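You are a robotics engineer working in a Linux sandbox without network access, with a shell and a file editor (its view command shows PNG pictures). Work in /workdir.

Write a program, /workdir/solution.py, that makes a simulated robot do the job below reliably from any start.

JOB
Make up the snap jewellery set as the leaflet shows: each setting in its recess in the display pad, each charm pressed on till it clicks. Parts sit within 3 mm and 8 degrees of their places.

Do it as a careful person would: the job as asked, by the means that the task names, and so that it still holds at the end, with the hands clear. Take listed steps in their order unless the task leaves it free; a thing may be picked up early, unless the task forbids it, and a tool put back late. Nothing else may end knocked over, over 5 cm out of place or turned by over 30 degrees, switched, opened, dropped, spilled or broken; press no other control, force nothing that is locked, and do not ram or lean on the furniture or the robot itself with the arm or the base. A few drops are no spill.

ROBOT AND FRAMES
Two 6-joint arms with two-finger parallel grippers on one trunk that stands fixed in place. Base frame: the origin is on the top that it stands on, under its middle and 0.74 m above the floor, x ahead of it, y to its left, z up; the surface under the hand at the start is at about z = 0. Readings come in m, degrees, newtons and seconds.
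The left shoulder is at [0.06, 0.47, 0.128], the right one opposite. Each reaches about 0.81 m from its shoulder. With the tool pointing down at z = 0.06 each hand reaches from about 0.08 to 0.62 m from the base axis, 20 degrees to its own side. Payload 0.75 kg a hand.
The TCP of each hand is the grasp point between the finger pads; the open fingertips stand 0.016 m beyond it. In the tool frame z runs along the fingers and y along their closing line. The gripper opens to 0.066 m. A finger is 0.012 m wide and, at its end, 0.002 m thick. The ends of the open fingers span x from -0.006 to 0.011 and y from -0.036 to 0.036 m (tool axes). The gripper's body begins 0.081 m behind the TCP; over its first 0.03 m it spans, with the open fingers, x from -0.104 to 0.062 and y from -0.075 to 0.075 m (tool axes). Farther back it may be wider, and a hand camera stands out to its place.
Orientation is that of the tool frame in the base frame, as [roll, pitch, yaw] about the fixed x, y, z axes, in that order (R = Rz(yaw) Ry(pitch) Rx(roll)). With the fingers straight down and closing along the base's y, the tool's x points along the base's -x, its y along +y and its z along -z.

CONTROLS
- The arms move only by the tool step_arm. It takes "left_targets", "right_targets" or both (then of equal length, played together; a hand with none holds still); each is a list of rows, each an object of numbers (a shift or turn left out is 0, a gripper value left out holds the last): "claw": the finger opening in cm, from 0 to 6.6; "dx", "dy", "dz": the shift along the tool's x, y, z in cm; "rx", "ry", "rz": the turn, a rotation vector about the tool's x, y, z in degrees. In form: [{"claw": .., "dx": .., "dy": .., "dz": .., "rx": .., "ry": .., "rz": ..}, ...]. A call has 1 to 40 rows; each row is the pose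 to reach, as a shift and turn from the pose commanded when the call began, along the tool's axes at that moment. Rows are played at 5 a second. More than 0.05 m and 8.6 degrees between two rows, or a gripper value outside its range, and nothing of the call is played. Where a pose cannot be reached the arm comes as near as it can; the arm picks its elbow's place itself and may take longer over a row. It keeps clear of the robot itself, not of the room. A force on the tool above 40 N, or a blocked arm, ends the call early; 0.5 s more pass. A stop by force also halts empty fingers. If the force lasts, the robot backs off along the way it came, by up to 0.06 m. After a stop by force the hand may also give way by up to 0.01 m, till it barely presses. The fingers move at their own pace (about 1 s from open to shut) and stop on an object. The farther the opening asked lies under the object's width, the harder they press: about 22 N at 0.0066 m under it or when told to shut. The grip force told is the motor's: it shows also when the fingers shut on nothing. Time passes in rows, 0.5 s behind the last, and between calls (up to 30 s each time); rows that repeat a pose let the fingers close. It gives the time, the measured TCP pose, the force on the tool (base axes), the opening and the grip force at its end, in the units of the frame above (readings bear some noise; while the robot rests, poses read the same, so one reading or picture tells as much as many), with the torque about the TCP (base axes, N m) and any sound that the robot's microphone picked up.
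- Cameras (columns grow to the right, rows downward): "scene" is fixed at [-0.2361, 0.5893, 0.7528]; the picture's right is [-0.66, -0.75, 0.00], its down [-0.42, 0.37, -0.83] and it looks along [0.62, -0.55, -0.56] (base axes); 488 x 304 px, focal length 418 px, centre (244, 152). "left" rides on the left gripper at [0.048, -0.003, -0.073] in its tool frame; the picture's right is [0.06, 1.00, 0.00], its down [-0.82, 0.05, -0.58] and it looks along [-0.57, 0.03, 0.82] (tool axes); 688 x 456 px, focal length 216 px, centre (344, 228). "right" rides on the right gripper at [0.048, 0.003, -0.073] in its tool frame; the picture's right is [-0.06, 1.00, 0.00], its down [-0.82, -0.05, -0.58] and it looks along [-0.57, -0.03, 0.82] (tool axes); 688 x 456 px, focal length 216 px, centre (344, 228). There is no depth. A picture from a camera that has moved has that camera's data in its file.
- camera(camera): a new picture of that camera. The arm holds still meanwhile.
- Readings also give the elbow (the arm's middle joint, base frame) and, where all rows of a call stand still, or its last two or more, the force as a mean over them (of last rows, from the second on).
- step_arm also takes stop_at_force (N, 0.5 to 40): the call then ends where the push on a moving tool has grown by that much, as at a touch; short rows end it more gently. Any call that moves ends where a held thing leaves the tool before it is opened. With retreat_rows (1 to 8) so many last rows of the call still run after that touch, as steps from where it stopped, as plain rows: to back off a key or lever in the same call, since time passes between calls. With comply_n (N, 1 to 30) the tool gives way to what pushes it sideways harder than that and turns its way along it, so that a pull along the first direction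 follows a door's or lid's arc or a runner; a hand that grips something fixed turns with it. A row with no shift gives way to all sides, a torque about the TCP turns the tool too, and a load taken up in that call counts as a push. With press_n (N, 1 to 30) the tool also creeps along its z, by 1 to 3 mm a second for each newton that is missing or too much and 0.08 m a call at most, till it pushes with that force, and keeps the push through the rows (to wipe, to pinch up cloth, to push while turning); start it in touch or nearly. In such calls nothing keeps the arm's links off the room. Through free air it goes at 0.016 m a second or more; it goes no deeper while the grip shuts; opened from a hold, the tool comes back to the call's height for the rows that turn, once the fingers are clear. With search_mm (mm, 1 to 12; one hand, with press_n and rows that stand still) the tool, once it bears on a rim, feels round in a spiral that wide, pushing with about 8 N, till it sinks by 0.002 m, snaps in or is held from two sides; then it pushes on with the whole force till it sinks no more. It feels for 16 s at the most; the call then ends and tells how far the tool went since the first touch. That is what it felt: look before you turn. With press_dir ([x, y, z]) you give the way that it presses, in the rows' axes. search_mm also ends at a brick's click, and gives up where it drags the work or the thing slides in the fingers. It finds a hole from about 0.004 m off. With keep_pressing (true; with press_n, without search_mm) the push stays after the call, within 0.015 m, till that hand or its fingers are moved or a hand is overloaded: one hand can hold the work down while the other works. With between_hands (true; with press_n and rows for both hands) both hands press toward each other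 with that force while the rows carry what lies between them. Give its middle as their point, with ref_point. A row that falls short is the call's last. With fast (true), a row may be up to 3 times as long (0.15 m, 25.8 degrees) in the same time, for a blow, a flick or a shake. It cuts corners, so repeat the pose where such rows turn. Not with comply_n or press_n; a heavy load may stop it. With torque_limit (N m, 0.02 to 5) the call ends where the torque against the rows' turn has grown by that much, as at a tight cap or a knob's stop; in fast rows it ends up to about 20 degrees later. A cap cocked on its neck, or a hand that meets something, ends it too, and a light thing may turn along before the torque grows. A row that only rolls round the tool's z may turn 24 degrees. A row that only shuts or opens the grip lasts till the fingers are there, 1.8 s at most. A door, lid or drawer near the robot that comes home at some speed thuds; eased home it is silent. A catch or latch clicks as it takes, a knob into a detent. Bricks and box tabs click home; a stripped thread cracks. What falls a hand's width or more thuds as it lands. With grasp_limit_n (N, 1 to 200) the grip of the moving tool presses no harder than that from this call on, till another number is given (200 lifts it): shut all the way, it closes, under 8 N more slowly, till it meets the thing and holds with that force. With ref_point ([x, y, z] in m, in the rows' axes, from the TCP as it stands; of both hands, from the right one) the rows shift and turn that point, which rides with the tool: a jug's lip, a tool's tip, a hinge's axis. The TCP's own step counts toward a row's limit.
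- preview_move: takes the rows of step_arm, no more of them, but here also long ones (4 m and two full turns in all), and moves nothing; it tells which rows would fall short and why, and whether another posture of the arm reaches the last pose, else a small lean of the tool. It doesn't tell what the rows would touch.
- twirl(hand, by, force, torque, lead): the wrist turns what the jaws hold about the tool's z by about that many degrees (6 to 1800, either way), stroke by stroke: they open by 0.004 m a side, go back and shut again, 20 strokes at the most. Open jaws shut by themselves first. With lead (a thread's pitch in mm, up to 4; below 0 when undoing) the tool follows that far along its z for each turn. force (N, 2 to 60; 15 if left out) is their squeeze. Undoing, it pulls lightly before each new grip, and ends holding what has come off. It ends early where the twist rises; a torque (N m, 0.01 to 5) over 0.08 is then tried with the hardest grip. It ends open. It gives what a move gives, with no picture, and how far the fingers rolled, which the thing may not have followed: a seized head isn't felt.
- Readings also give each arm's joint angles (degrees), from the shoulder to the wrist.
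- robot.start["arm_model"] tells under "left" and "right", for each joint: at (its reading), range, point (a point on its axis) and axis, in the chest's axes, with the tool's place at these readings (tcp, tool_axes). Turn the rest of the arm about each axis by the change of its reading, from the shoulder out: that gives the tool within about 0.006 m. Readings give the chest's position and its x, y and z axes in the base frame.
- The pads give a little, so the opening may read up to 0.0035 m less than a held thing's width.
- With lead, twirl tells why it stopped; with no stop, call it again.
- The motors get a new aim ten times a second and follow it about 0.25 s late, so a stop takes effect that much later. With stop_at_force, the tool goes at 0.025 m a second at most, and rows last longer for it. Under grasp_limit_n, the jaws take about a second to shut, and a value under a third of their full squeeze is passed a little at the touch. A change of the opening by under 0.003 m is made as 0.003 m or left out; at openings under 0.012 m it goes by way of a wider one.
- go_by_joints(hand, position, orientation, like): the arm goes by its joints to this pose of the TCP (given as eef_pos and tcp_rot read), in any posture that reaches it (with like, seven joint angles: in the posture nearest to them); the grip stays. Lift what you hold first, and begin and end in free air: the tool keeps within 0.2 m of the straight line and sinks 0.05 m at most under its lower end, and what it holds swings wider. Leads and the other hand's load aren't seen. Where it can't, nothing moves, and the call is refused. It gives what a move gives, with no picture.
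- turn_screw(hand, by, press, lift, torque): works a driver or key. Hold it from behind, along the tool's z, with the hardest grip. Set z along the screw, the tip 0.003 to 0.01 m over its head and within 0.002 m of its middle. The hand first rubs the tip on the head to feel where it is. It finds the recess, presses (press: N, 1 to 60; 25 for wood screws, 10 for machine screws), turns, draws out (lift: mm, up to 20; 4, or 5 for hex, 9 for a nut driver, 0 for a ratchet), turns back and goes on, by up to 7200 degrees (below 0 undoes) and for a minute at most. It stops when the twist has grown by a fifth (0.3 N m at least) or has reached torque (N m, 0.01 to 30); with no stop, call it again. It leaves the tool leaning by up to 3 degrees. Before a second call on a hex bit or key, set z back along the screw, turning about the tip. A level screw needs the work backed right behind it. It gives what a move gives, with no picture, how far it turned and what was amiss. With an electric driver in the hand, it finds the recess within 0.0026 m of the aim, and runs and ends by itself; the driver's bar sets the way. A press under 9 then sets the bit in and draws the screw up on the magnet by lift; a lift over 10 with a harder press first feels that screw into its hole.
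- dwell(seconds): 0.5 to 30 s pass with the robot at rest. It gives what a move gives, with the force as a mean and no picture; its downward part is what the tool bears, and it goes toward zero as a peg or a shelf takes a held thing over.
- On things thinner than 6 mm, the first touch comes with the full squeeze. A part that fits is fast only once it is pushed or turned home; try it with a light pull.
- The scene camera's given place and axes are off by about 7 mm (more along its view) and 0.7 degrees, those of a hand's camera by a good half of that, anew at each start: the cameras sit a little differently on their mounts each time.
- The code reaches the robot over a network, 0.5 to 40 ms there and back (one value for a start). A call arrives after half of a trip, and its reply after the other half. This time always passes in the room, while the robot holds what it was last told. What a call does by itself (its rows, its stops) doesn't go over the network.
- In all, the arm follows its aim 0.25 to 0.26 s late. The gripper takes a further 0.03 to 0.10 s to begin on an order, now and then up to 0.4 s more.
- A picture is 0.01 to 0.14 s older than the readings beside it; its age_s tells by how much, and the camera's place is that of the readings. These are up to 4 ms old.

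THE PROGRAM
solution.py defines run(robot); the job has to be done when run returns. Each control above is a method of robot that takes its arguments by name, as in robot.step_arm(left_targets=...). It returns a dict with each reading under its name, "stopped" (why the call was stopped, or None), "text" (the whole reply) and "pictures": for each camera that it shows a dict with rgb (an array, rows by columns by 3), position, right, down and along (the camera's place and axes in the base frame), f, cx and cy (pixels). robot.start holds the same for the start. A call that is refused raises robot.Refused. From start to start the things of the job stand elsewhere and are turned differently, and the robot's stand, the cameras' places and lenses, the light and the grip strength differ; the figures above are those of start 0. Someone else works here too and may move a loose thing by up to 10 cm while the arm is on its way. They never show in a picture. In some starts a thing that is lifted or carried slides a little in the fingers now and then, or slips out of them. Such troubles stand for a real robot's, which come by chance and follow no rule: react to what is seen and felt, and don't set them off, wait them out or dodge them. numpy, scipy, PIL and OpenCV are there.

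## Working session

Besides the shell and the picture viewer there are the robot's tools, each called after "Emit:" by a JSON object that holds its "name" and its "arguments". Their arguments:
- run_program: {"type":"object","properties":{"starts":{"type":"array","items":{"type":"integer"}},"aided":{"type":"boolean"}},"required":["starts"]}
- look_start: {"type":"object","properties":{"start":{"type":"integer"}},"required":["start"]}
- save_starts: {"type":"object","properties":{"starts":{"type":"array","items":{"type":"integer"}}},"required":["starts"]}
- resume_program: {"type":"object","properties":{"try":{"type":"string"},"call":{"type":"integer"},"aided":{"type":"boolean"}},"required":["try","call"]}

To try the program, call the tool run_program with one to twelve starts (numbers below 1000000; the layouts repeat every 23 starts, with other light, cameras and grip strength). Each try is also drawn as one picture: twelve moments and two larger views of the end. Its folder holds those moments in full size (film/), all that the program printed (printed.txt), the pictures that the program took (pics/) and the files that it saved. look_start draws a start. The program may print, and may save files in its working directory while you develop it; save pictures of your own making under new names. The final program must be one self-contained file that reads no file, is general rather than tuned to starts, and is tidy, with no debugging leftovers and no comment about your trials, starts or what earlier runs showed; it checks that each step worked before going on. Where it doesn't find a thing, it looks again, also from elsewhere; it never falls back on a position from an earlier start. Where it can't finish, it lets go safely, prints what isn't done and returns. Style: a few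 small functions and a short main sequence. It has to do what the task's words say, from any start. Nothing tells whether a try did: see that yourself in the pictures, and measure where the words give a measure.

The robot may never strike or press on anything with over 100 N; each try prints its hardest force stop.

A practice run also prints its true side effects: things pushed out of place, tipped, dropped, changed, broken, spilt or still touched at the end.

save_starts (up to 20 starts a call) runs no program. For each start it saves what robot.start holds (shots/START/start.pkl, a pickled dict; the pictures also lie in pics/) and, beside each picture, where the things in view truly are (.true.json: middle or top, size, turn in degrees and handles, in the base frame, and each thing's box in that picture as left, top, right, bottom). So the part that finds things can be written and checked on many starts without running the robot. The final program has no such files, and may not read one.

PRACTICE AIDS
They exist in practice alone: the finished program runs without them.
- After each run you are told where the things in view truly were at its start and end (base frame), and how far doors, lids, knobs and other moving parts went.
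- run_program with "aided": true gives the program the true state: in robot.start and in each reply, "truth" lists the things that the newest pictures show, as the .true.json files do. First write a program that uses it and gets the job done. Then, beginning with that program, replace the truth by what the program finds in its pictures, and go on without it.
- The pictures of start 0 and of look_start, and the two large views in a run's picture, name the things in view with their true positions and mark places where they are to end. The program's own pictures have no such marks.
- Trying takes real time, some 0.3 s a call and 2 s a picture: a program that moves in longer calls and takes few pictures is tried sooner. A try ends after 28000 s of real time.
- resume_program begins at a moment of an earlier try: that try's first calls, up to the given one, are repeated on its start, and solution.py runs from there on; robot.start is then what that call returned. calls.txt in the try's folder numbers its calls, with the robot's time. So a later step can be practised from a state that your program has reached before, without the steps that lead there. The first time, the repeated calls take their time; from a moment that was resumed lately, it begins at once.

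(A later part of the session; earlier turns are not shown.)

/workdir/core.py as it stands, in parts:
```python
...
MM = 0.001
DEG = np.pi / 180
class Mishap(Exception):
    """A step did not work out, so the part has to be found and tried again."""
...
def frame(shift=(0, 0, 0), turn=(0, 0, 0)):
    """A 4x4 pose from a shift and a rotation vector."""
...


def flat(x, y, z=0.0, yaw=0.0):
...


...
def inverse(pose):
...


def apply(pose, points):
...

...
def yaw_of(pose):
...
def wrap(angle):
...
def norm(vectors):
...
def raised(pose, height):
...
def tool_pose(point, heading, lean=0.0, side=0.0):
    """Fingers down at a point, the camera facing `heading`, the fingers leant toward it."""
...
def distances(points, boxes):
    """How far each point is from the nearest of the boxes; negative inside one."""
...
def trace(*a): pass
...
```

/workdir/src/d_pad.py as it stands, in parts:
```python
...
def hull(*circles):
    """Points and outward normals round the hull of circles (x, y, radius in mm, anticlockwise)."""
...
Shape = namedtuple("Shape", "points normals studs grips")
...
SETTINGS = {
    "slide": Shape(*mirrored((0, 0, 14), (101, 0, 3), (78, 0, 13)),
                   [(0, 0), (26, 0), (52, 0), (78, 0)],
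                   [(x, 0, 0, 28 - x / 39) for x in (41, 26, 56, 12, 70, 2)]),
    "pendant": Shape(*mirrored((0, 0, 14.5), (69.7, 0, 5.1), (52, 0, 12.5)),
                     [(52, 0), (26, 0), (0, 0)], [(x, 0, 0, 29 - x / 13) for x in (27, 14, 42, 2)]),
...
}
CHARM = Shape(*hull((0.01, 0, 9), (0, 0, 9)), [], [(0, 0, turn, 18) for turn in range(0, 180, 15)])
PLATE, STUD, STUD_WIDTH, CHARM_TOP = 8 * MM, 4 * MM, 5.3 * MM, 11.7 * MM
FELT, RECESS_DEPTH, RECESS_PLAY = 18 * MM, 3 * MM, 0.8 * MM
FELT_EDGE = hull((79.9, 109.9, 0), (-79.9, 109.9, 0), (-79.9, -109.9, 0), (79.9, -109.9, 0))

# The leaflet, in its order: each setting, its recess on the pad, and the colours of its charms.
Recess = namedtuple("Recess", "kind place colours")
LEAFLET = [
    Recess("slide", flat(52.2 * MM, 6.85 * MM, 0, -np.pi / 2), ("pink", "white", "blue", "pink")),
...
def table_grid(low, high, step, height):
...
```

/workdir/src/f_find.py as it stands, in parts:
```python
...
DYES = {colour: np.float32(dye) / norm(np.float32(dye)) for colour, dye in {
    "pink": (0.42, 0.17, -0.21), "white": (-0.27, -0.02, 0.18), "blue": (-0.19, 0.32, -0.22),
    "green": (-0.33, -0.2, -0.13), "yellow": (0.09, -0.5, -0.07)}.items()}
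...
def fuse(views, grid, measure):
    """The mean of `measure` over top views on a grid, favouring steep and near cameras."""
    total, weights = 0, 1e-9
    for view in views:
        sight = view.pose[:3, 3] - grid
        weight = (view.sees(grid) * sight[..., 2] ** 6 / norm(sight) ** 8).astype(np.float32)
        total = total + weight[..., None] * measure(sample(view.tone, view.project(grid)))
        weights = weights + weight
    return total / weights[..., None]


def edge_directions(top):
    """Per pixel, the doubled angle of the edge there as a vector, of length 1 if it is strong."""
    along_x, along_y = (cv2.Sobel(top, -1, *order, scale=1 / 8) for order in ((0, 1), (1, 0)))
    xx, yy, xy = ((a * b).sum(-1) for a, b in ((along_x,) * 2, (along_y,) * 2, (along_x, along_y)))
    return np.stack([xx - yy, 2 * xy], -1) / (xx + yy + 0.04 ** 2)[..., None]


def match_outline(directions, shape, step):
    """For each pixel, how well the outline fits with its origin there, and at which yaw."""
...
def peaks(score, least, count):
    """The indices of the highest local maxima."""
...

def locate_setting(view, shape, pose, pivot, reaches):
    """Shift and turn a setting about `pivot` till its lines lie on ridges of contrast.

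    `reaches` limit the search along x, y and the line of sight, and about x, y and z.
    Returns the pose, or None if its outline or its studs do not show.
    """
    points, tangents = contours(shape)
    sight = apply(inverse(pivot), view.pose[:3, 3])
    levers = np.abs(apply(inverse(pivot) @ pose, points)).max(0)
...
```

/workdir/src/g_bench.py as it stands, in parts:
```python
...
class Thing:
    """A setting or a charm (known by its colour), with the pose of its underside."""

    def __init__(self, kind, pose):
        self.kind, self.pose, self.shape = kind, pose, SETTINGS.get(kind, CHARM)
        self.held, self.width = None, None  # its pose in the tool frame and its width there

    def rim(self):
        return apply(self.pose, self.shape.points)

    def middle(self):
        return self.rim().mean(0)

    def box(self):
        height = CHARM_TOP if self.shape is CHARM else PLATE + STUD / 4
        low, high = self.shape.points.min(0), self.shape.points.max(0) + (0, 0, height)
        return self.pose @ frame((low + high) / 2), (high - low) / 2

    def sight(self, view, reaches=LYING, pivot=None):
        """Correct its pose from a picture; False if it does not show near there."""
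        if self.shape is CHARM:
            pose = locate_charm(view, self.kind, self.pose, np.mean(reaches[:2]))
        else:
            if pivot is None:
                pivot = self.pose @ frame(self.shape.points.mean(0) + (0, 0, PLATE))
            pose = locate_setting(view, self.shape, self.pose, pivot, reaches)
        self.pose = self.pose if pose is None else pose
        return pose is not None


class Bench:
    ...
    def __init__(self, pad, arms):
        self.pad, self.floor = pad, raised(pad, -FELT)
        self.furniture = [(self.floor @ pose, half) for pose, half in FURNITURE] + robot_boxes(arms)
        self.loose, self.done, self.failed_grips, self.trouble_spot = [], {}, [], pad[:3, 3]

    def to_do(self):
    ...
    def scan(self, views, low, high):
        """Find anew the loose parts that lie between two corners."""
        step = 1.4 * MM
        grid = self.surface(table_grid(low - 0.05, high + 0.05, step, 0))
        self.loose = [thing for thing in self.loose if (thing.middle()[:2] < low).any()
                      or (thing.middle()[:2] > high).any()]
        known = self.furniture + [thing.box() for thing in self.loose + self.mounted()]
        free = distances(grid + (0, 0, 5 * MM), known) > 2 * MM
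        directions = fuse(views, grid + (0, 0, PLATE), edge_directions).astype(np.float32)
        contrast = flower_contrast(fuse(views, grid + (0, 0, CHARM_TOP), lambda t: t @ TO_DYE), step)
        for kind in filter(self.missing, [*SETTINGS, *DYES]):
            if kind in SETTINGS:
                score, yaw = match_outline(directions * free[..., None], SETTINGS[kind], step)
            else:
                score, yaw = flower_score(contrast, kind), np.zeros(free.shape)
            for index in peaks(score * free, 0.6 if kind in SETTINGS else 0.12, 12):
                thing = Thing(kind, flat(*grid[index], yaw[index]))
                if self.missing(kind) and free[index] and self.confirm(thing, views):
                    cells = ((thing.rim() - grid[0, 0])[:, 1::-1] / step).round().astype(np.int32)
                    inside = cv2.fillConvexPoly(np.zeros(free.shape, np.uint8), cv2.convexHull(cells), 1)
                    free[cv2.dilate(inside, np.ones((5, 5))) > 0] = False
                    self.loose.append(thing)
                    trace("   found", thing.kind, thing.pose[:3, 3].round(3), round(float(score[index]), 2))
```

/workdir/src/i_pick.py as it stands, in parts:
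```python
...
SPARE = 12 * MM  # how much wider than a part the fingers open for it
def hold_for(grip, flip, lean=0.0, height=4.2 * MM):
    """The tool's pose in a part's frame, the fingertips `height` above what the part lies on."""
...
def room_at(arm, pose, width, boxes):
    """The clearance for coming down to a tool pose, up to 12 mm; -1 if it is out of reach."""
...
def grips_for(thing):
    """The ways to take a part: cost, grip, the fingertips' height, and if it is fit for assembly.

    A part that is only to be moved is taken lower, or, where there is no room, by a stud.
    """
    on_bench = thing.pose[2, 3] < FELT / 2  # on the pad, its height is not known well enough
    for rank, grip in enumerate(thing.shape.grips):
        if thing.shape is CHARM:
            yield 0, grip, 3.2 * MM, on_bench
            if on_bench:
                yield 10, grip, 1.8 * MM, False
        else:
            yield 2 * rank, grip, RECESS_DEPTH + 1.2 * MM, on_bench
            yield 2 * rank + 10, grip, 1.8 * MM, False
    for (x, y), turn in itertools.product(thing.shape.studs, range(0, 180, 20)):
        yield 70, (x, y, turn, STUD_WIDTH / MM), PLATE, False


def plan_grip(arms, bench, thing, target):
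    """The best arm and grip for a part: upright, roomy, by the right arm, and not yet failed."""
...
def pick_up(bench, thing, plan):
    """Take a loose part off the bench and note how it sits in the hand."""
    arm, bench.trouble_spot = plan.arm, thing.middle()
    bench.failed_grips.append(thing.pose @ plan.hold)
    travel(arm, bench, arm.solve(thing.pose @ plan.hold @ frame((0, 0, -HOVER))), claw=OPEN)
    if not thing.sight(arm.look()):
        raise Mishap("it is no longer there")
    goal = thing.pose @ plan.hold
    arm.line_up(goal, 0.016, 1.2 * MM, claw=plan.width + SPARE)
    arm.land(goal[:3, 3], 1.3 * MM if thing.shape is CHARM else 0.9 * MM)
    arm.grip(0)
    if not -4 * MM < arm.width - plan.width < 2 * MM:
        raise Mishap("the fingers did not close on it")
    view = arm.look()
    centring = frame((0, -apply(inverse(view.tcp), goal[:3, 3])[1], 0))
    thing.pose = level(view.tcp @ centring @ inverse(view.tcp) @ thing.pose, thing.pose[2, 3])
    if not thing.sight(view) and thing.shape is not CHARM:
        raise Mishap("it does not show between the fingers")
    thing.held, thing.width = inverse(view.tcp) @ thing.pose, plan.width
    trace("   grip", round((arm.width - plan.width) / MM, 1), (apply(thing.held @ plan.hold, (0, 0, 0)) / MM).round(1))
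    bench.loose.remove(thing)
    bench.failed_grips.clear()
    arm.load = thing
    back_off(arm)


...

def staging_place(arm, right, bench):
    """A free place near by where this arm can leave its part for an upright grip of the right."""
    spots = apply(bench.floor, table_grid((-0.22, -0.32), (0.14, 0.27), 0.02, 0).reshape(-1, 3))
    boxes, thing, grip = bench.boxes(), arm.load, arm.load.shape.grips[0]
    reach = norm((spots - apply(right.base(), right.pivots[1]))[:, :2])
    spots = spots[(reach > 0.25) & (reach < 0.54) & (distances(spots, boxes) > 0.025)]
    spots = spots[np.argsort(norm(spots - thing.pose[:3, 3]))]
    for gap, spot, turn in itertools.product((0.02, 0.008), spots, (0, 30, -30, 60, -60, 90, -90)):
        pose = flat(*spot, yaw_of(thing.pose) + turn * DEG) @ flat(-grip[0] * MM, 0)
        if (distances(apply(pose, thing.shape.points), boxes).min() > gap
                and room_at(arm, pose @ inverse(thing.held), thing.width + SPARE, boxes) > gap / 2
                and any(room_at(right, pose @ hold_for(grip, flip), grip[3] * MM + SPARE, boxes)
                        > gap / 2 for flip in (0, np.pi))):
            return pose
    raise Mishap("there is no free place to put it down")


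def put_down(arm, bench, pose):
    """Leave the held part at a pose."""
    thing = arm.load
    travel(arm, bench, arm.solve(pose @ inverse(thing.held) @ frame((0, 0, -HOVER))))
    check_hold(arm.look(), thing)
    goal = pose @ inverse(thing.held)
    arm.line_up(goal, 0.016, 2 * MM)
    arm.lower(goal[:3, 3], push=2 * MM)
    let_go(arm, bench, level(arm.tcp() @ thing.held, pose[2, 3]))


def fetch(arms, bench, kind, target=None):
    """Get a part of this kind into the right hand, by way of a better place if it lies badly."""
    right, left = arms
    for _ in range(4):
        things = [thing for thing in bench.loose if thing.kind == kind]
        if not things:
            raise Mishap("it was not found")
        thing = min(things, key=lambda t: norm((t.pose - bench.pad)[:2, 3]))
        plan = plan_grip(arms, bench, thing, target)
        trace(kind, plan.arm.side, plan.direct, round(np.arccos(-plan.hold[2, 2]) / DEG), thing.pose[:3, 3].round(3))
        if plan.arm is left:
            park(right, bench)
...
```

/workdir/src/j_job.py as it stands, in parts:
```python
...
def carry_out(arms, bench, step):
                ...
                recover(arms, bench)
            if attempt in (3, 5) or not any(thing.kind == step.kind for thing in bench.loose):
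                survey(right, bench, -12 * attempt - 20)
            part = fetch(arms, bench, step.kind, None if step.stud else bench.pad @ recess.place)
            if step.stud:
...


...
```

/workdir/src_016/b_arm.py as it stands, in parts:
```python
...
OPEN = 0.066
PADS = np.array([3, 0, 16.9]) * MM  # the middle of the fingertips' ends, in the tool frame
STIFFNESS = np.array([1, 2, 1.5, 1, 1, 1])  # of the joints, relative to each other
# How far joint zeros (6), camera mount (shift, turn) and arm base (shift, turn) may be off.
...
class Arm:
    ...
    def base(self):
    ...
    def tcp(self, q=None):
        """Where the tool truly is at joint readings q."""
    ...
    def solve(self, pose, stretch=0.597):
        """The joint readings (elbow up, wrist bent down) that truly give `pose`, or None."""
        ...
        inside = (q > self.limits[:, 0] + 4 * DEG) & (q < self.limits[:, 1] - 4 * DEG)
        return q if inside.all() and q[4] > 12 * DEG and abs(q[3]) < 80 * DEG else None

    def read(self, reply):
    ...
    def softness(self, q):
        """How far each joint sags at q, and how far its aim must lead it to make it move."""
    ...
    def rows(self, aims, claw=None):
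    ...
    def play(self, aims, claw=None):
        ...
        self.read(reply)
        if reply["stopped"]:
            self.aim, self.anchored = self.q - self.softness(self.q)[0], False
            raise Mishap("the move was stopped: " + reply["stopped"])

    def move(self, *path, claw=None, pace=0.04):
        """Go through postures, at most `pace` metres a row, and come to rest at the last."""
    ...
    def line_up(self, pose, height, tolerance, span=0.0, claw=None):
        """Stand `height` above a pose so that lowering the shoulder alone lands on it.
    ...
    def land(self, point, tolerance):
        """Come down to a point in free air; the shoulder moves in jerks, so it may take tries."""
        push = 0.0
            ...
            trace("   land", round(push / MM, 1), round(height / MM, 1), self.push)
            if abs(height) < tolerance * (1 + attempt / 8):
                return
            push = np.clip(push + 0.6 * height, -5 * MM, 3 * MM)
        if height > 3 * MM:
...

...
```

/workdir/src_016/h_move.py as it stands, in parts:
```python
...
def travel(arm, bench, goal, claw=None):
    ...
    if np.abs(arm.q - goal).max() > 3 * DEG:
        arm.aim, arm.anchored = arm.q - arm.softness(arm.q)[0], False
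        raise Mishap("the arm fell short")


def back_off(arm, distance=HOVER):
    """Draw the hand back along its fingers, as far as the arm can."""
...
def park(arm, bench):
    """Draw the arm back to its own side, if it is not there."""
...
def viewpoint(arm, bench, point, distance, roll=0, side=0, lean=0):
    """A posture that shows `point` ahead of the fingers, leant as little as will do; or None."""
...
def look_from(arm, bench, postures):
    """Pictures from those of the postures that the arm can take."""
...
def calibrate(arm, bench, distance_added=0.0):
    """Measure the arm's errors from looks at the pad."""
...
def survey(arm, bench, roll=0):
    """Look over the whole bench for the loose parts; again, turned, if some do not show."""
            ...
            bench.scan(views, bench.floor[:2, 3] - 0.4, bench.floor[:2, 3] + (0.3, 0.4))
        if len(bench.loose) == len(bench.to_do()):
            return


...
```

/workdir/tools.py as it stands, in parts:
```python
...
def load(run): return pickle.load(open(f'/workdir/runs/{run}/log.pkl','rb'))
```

```bash
cd /workdir && python - <<'E'
def sub(f,a,b,n=1):
    s=open(f).read(); assert s.count(a)>=1,(f,a); open(f,'w').write(s.replace(a,b) if n==0 else s.replace(a,b,n))
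# arm
sub('src/b_arm.py','''        if reply["stopped"]:
            self.aim, self.anchored = self.q - self.softness(self.q)[0], False
            raise Mishap("the move was stopped: " + reply["stopped"])
''','''        if reply["stopped"] or "out of reach" in reply["text"]:
            self.lose_aim(reply["stopped"] or "the arm could not follow")

    def lose_aim(self, why):
        """Give up a move after which the commanded pose is no longer known."""
        self.aim, self.anchored = self.q - self.softness(self.q)[0], False
        raise Mishap(why)
''')
sub('src/h_move.py','''        arm.aim, arm.anchored = arm.q - arm.softness(arm.q)[0], False
        raise Mishap("the arm fell short")
''','''        arm.lose_aim("the arm fell short")
''')
sub('src/b_arm.py','''        return q if inside.all() and q[4] > 12 * DEG and abs(q[3]) < 80 * DEG else None
''','''        pan, tilt = (frame(turn=self.axes[k] * (q[k] - self.home[k])) for k in (0, 1))
        elbow = self.pivots[1] + apply(pan @ tilt, self.pivots[2] - self.pivots[1])
        bent = q[4] > 12 * DEG and abs(q[3]) < 80 * DEG
        return q if inside.all() and bent and abs(elbow[1]) < ELBOW_ROOM else None
''')
sub('src/b_arm.py','''STIFFNESS =''','''ELBOW_ROOM = 0.55  # how far to the side an elbow may swing, for the wall
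STIFFNESS =''')
sub('src/b_arm.py','''            if abs(height) < tolerance * (1 + attempt / 8):
                return
''','''            if abs(height) < tolerance * (1 + attempt / 8) or self.push > 5:
                break
''')
sub('src/b_arm.py','"""Come down to a point in free air; the shoulder moves in jerks, so it may take tries."""','"""Come down to a point, or till a touch; the shoulder jerks, so it may take tries."""')
# shapes
sub('src/d_pad.py','''CHARM = Shape(*hull((0.01, 0, 9), (0, 0, 9)), [], [(0, 0, turn, 18) for turn in range(0, 180, 15)])
''','''CHARM = Shape(*hull((0.01, 0, 9), (0, 0, 9)), [], [(0, 0, turn, 18) for turn in range(0, 180, 15)])
SOCKET = hull((0.01, 0, 3.4), (0, 0, 3.4))
FALLEN = {  # a charm that has been dropped, as seen from above
    "upturned": Shape(*map(np.vstack, zip(CHARM[:2], SOCKET)), [], CHARM.grips),
    "on edge": Shape(*hull((3, 6.5, 2.5), (-3, 6.5, 2.5), (-3, -6.5, 2.5), (3, -6.5, 2.5)),
                     [], [(0, 0, 0, 18)]),
}
''')
sub('src/f_find.py','''def locate_setting(''','''def locate_fallen(views, point):
    """How a fallen charm near `point` lies, and its pose; or None."""
    step, fits = 0.7 * MM, []
    grid = table_grid(point[:2] - 0.022, point[:2] + 0.022, step, point[2])
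    directions = fuse(views, grid + (0, 0, CHARM_TOP), edge_directions)
    for kind, shape in FALLEN.items():
        score, yaw = match_outline(directions, shape, step)
        fits += [(score[index], kind, flat(*grid[index], yaw[index])) for index in peaks(score, 0.62, 1)]
        trace("      fallen", kind, score.max().round(2))
    return max(fits, key=lambda fit: fit[0])[1:] if fits else None


def locate_setting(''')
sub('src/f_find.py',"return np.stack([xx - yy, 2 * xy], -1) / (xx + yy + 0.04 ** 2)[..., None]","return np.stack([xx - yy, 2 * xy], -1) / (xx + yy + 0.04 ** 2)[..., None]")
sub('src/f_find.py',"    return total / weights[..., None]\n","    return (total / weights[..., None]).astype(np.float32)\n")
sub('src/g_bench.py',"edge_directions).astype(np.float32)","edge_directions)")
sub('src/g_bench.py','''        self.kind, self.pose, self.shape = kind, pose, SETTINGS.get(kind, CHARM)
''','''        self.kind, self.pose, self.shape = kind, pose, {**SETTINGS, **FALLEN}.get(kind, CHARM)
''')
sub('src/g_bench.py','"""A setting or a charm (known by its colour), with the pose of its underside."""','"""A setting or a charm (known by its colour, or by how it fell), with its underside\'s pose."""')
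sub('src/g_bench.py',"height = CHARM_TOP if self.shape is CHARM else PLATE + STUD / 4","height = PLATE + STUD / 4 if self.kind in SETTINGS else CHARM_TOP")
sub('src/g_bench.py','''        if self.shape is CHARM:
            pose = locate''','''        if self.kind in FALLEN:
            return locate_fallen([view], self.pose[:3, 3]) is not None
        if self.kind in DYES:
            pose = locate''')
sub('src/g_bench.py',"self.loose, self.done, self.failed_grips, self.trouble_spot = [], {}, [], pad[:3, 3]","""self.loose, self.done, self.failed_grips = [], {}, []
        self.trouble_spot, self.odd_spots = pad[:3, 3], []""")
sub('src/g_bench.py','"""Find anew the loose parts that lie between two corners."""','"""Find anew the loose parts between two corners, and spots that may be missing charms."""')
s=open('src/g_bench.py').read().rstrip('\n')+'''
        self.odd_spots = []
        if any(map(self.missing, DYES)):
            score = np.max([match_outline(directions * free[..., None], shape, step)[0]
                            for shape in (CHARM, FALLEN["on edge"])], 0)
            self.odd_spots = [grid[index] for index in peaks(score * free, 0.5, 4)]
            trace("   odd", [(grid[i][:2].round(3).tolist(), round(float(score[i]), 2)) for i in peaks(score * free, 0.5, 4)])


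'''
open('src/g_bench.py','w').write(s)
sub('src/h_move.py',"if len(bench.loose) == len(bench.to_do()):","if not any(map(bench.missing, [*SETTINGS, *DYES])):")
# picking
sub('src/i_pick.py','''        if thing.shape is CHARM:
            yield 0, grip, 3.2 * MM, on_bench
            if on_bench:
                yield 10, grip, 1.8 * MM, False
        else:
            yield 2 * rank, grip, RECESS_DEPTH + 1.2 * MM, on_bench
            yield 2 * rank + 10, grip, 1.8 * MM, False
''','''        if thing.kind in SETTINGS:
            yield 2 * rank, grip, RECESS_DEPTH + 1.2 * MM, on_bench
            yield 2 * rank + 10, grip, 1.8 * MM, False
        else:
            yield 0, grip, 3.2 * MM, on_bench
            yield 10, grip, (1.8 if on_bench else 3.2) * MM, False
''')
sub('src/i_pick.py',"1.3 * MM if thing.shape is CHARM else 0.9 * MM","0.9 * MM if thing.kind in SETTINGS else 1.3 * MM")
sub('src/i_pick.py',"and thing.shape is not CHARM:","and thing.kind in SETTINGS:")
s=open('src/i_pick.py').read()
a=s.index('def staging_place'); b=s.index('def put_down')
s=s[:a]+'''def staging_place(arm, right, bench):
    """A free place near by where this arm can leave its part for the right one to go on with."""
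    spots = apply(bench.floor, table_grid((-0.22, -0.32), (0.14, 0.27), 0.02, 0).reshape(-1, 3))
    boxes, thing, grip = bench.boxes(), arm.load, arm.load.shape.grips[0]
    reach = norm((spots - apply(right.base(), right.pivots[1]))[:, :2])
    spots = spots[(reach > 0.25) & (reach < 0.54) & (distances(spots, boxes) > 0.025)]
    spots = spots[np.argsort(norm(spots - thing.pose[:3, 3]))]

    def suits(pose, room):
        if thing.kind in FALLEN:
            return tipping_poses(right, thing.kind, pose, boxes, 2 * room) is not None
        return any(room_at(right, pose @ hold_for(grip, flip), grip[3] * MM + SPARE, boxes) > room
                   for flip in (0, np.pi))
    for gap, spot, turn in itertools.product((0.02, 0.008), spots, (0, 30, -30, 60, -60, 90, -90)):
        pose = flat(*spot, yaw_of(thing.pose) + turn * DEG) @ flat(-grip[0] * MM, 0)
        if (distances(apply(pose, thing.shape.points), boxes).min() > gap
                and room_at(arm, pose @ inverse(thing.held), thing.width + SPARE, boxes) > gap / 2
                and suits(pose, gap / 2)):
            return pose
    raise Mishap("there is no free place to put it down")


'''.replace(', 2 * room)',', room)')+s[b:]
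a=s.index('def fetch')
s=s[:a]+'''def take(arms, bench, thing, target=None):
    """Pick a part up with the arm that suits, the other out of the way; returns the plan."""
    right, left = arms
    plan = plan_grip(arms, bench, thing, target)
    trace(thing.kind, plan.arm.side, plan.direct, round(np.arccos(-plan.hold[2, 2]) / DEG), round(plan.width / MM), thing.pose[:3, 3].round(3))
    if plan.arm is left and not left.calibrated:
        park(right, bench)
        if not calibrate(left, bench, 0.05):
            raise Mishap("the left camera did not find the pad")
        plan = plan_grip(arms, bench, thing, target)
    park(right if plan.arm is left else left, bench)
    pick_up(bench, thing, plan)
    return plan


def fetch(arms, bench, kind, target):
    """Get a part of this kind into the right hand, by way of a better place if it lies badly."""
    for _ in range(4):
        things = [thing for thing in bench.loose if thing.kind == kind]
        if not things:
            raise Mishap("it was not found")
        thing = min(things, key=lambda t: norm((t.pose - bench.pad)[:2, 3]))
        plan = take(arms, bench, thing, target)
        if plan.direct:
            return thing
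        put_down(plan.arm, bench, staging_place(plan.arm, arms[0], bench))
    raise Mishap("it could not be brought within reach")


# ---------------------------------------------------------------- righting a fallen charm

TIPPING = np.linspace(50, -40, 7) * DEG  # the hand's leans through a quarter turn
# Where the fingertips take a fallen charm and leave it: ahead of its middle, and how high (mm).
TIPPING_ENDS = {"upturned": ((0, 6.3), (0, 11.5)), "on edge": ((3, 7.5), (0, 6.5))}
TIPPING_OPENING = 0.036


def tipping_poses(arm, kind, pose, boxes, room):
    """The tool's poses for a quarter turn, which always goes the same way; None without room."""
    x, y, _ = pose[:3, 3] - apply(arm.base(), arm.pivots[1])
    heading = np.arctan2(y, x) - 65 * DEG
    if kind == "on edge":
        heading += wrap(2 * (yaw_of(pose) - heading)) / 2
    first, last = TIPPING_ENDS[kind]
    way = zip([first] + [(0, 30)] * len(TIPPING) + [last], [TIPPING[0], *TIPPING, TIPPING[-1]])
    poses = [flat(*pose[:3, 3], heading) @ tool_pose((ahead * MM, 0, height * MM), 0, lean)
             @ frame(-PADS) for (ahead, height), lean in way]
    fits = pose[2, 3] < FELT / 2 and all(
        room_at(arm, p, TIPPING_OPENING, boxes) > room
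        and (np.abs(arm.solve(p)[[2, 3, 5]]) < np.radians((135, 65, 160))).all() for p in poses)
    return poses if fits else None


def tip_over(arm, bench, poses):
    """Take a charm with the hand leant far back, and leave it with the hand leant far forward."""
    first, *turning, last = poses
    travel(arm, bench, arm.solve(raised(first, 0.04)), claw=OPEN)
    arm.line_up(first, 0.016, 1.2 * MM, claw=TIPPING_OPENING)
    arm.land(first[:3, 3], 1.3 * MM)
    arm.grip(0)
    trace("   tipping", arm.width)
    if arm.width > 8 * MM:
        arm.move(*map(arm.solve, turning), pace=0.015)
        arm.line_up(last, 0.016, 2 * MM)
        arm.land(last[:3, 3], 2 * MM)
    arm.grip(TIPPING_OPENING)
    back_off(arm)


def examine(arms, bench, spot):
    """Look closely at an odd spot; if a fallen charm lies there, tip it till it is upright."""
    right, left = arms
    for _ in range(7):
        park(left, bench)
        bench.trouble_spot = spot
        views = look_from(right, bench, [viewpoint(right, bench, spot, 0.08, r) for r in (0, 50)])
        if views:
            bench.scan(views, spot[:2] - 0.02, spot[:2] + 0.02)
        near = [odd for odd in bench.odd_spots if norm(odd - spot) < 0.04]
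        found = locate_fallen(views, near[0]) if views and near else None
        if found is None:
            return
        charm = Thing(*found)
        poses = tipping_poses(right, *found, bench.boxes(), 3 * MM)
        trace("!!! fallen", found[0], found[1][:3, 3].round(3), round(yaw_of(found[1]) / DEG), poses is not None)
        if poses is None:
            bench.loose.append(charm)
            arm = take(arms, bench, charm).arm
            put_down(arm, bench, staging_place(arm, right, bench))
        else:
            tip_over(right, bench, poses)
        spot = charm.pose[:3, 3]


def search(arms, bench, kind, roll, anew):
    """Make sure of a loose part of this kind: at odd spots first, then over the whole bench."""
    for everywhere in (False, True):
        if everywhere and (anew or not any(thing.kind == kind for thing in bench.loose)):
            park(arms[1], bench)
            survey(arms[0], bench, roll)
        spots, bench.odd_spots = bench.odd_spots, []
        for spot in spots:
            if any(map(bench.missing, DYES)):
                examine(arms, bench, spot)
        bench.odd_spots = []


'''
open('src/i_pick.py','w').write(s)
sub('src/j_job.py','''            if attempt in (3, 5) or not any(thing.kind == step.kind for thing in bench.loose):
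                survey(right, bench, -12 * attempt - 20)
''','''            search(arms, bench, step.kind, -12 * attempt - 20, anew=attempt in (3, 5))
''')
E
cat > exp_drop.py <<'E'


_travel=travel; DROPS=[0,0]
def travel(arm,bench,goal,claw=None):
    t=arm.load
    if t is not None and t.kind in DYES and goal is not None and arm.side=='right' and norm(arm.tcp(goal)[:2,3]-arm.tcp()[:2,3])>0.1:
        DROPS[0]+=1
        if DROPS[0]%2==1 and DROPS[1]<8:
            DROPS[1]+=1; share=np.random.default_rng(DROPS[0]+int(arm.q[0]*100)%50).uniform(0.2,0.9)
            _travel(arm,bench,arm.q+(goal-arm.q)*share*0.6+np.array([0,-0.05,0,0,0,0]))
            aims=list(np.linspace(arm.aim,arm.aim+(goal-arm.q)*0.3*share,5)[1:]); rows=arm.rows(aims)
            for r in rows['right_targets']: r['claw']=2.4
            arm.read(arm.robot.step_arm(**rows)); arm.aim=aims[-1]; arm.grip(0)
            arm.lose_aim('DROPPED')
    _travel(arm,bench,goal,claw)
E
./build.sh exp_drop.py && timeout 300 python t51.py 0 3 11 12 | cut -c1-200
```

```text
0 9 slide:r22/12  pendant:l0/4 
3 8 pendant:l0/5  earring:r30/3 
11 7 
12 11 slide:r22/12  pendant:l0/4 
```

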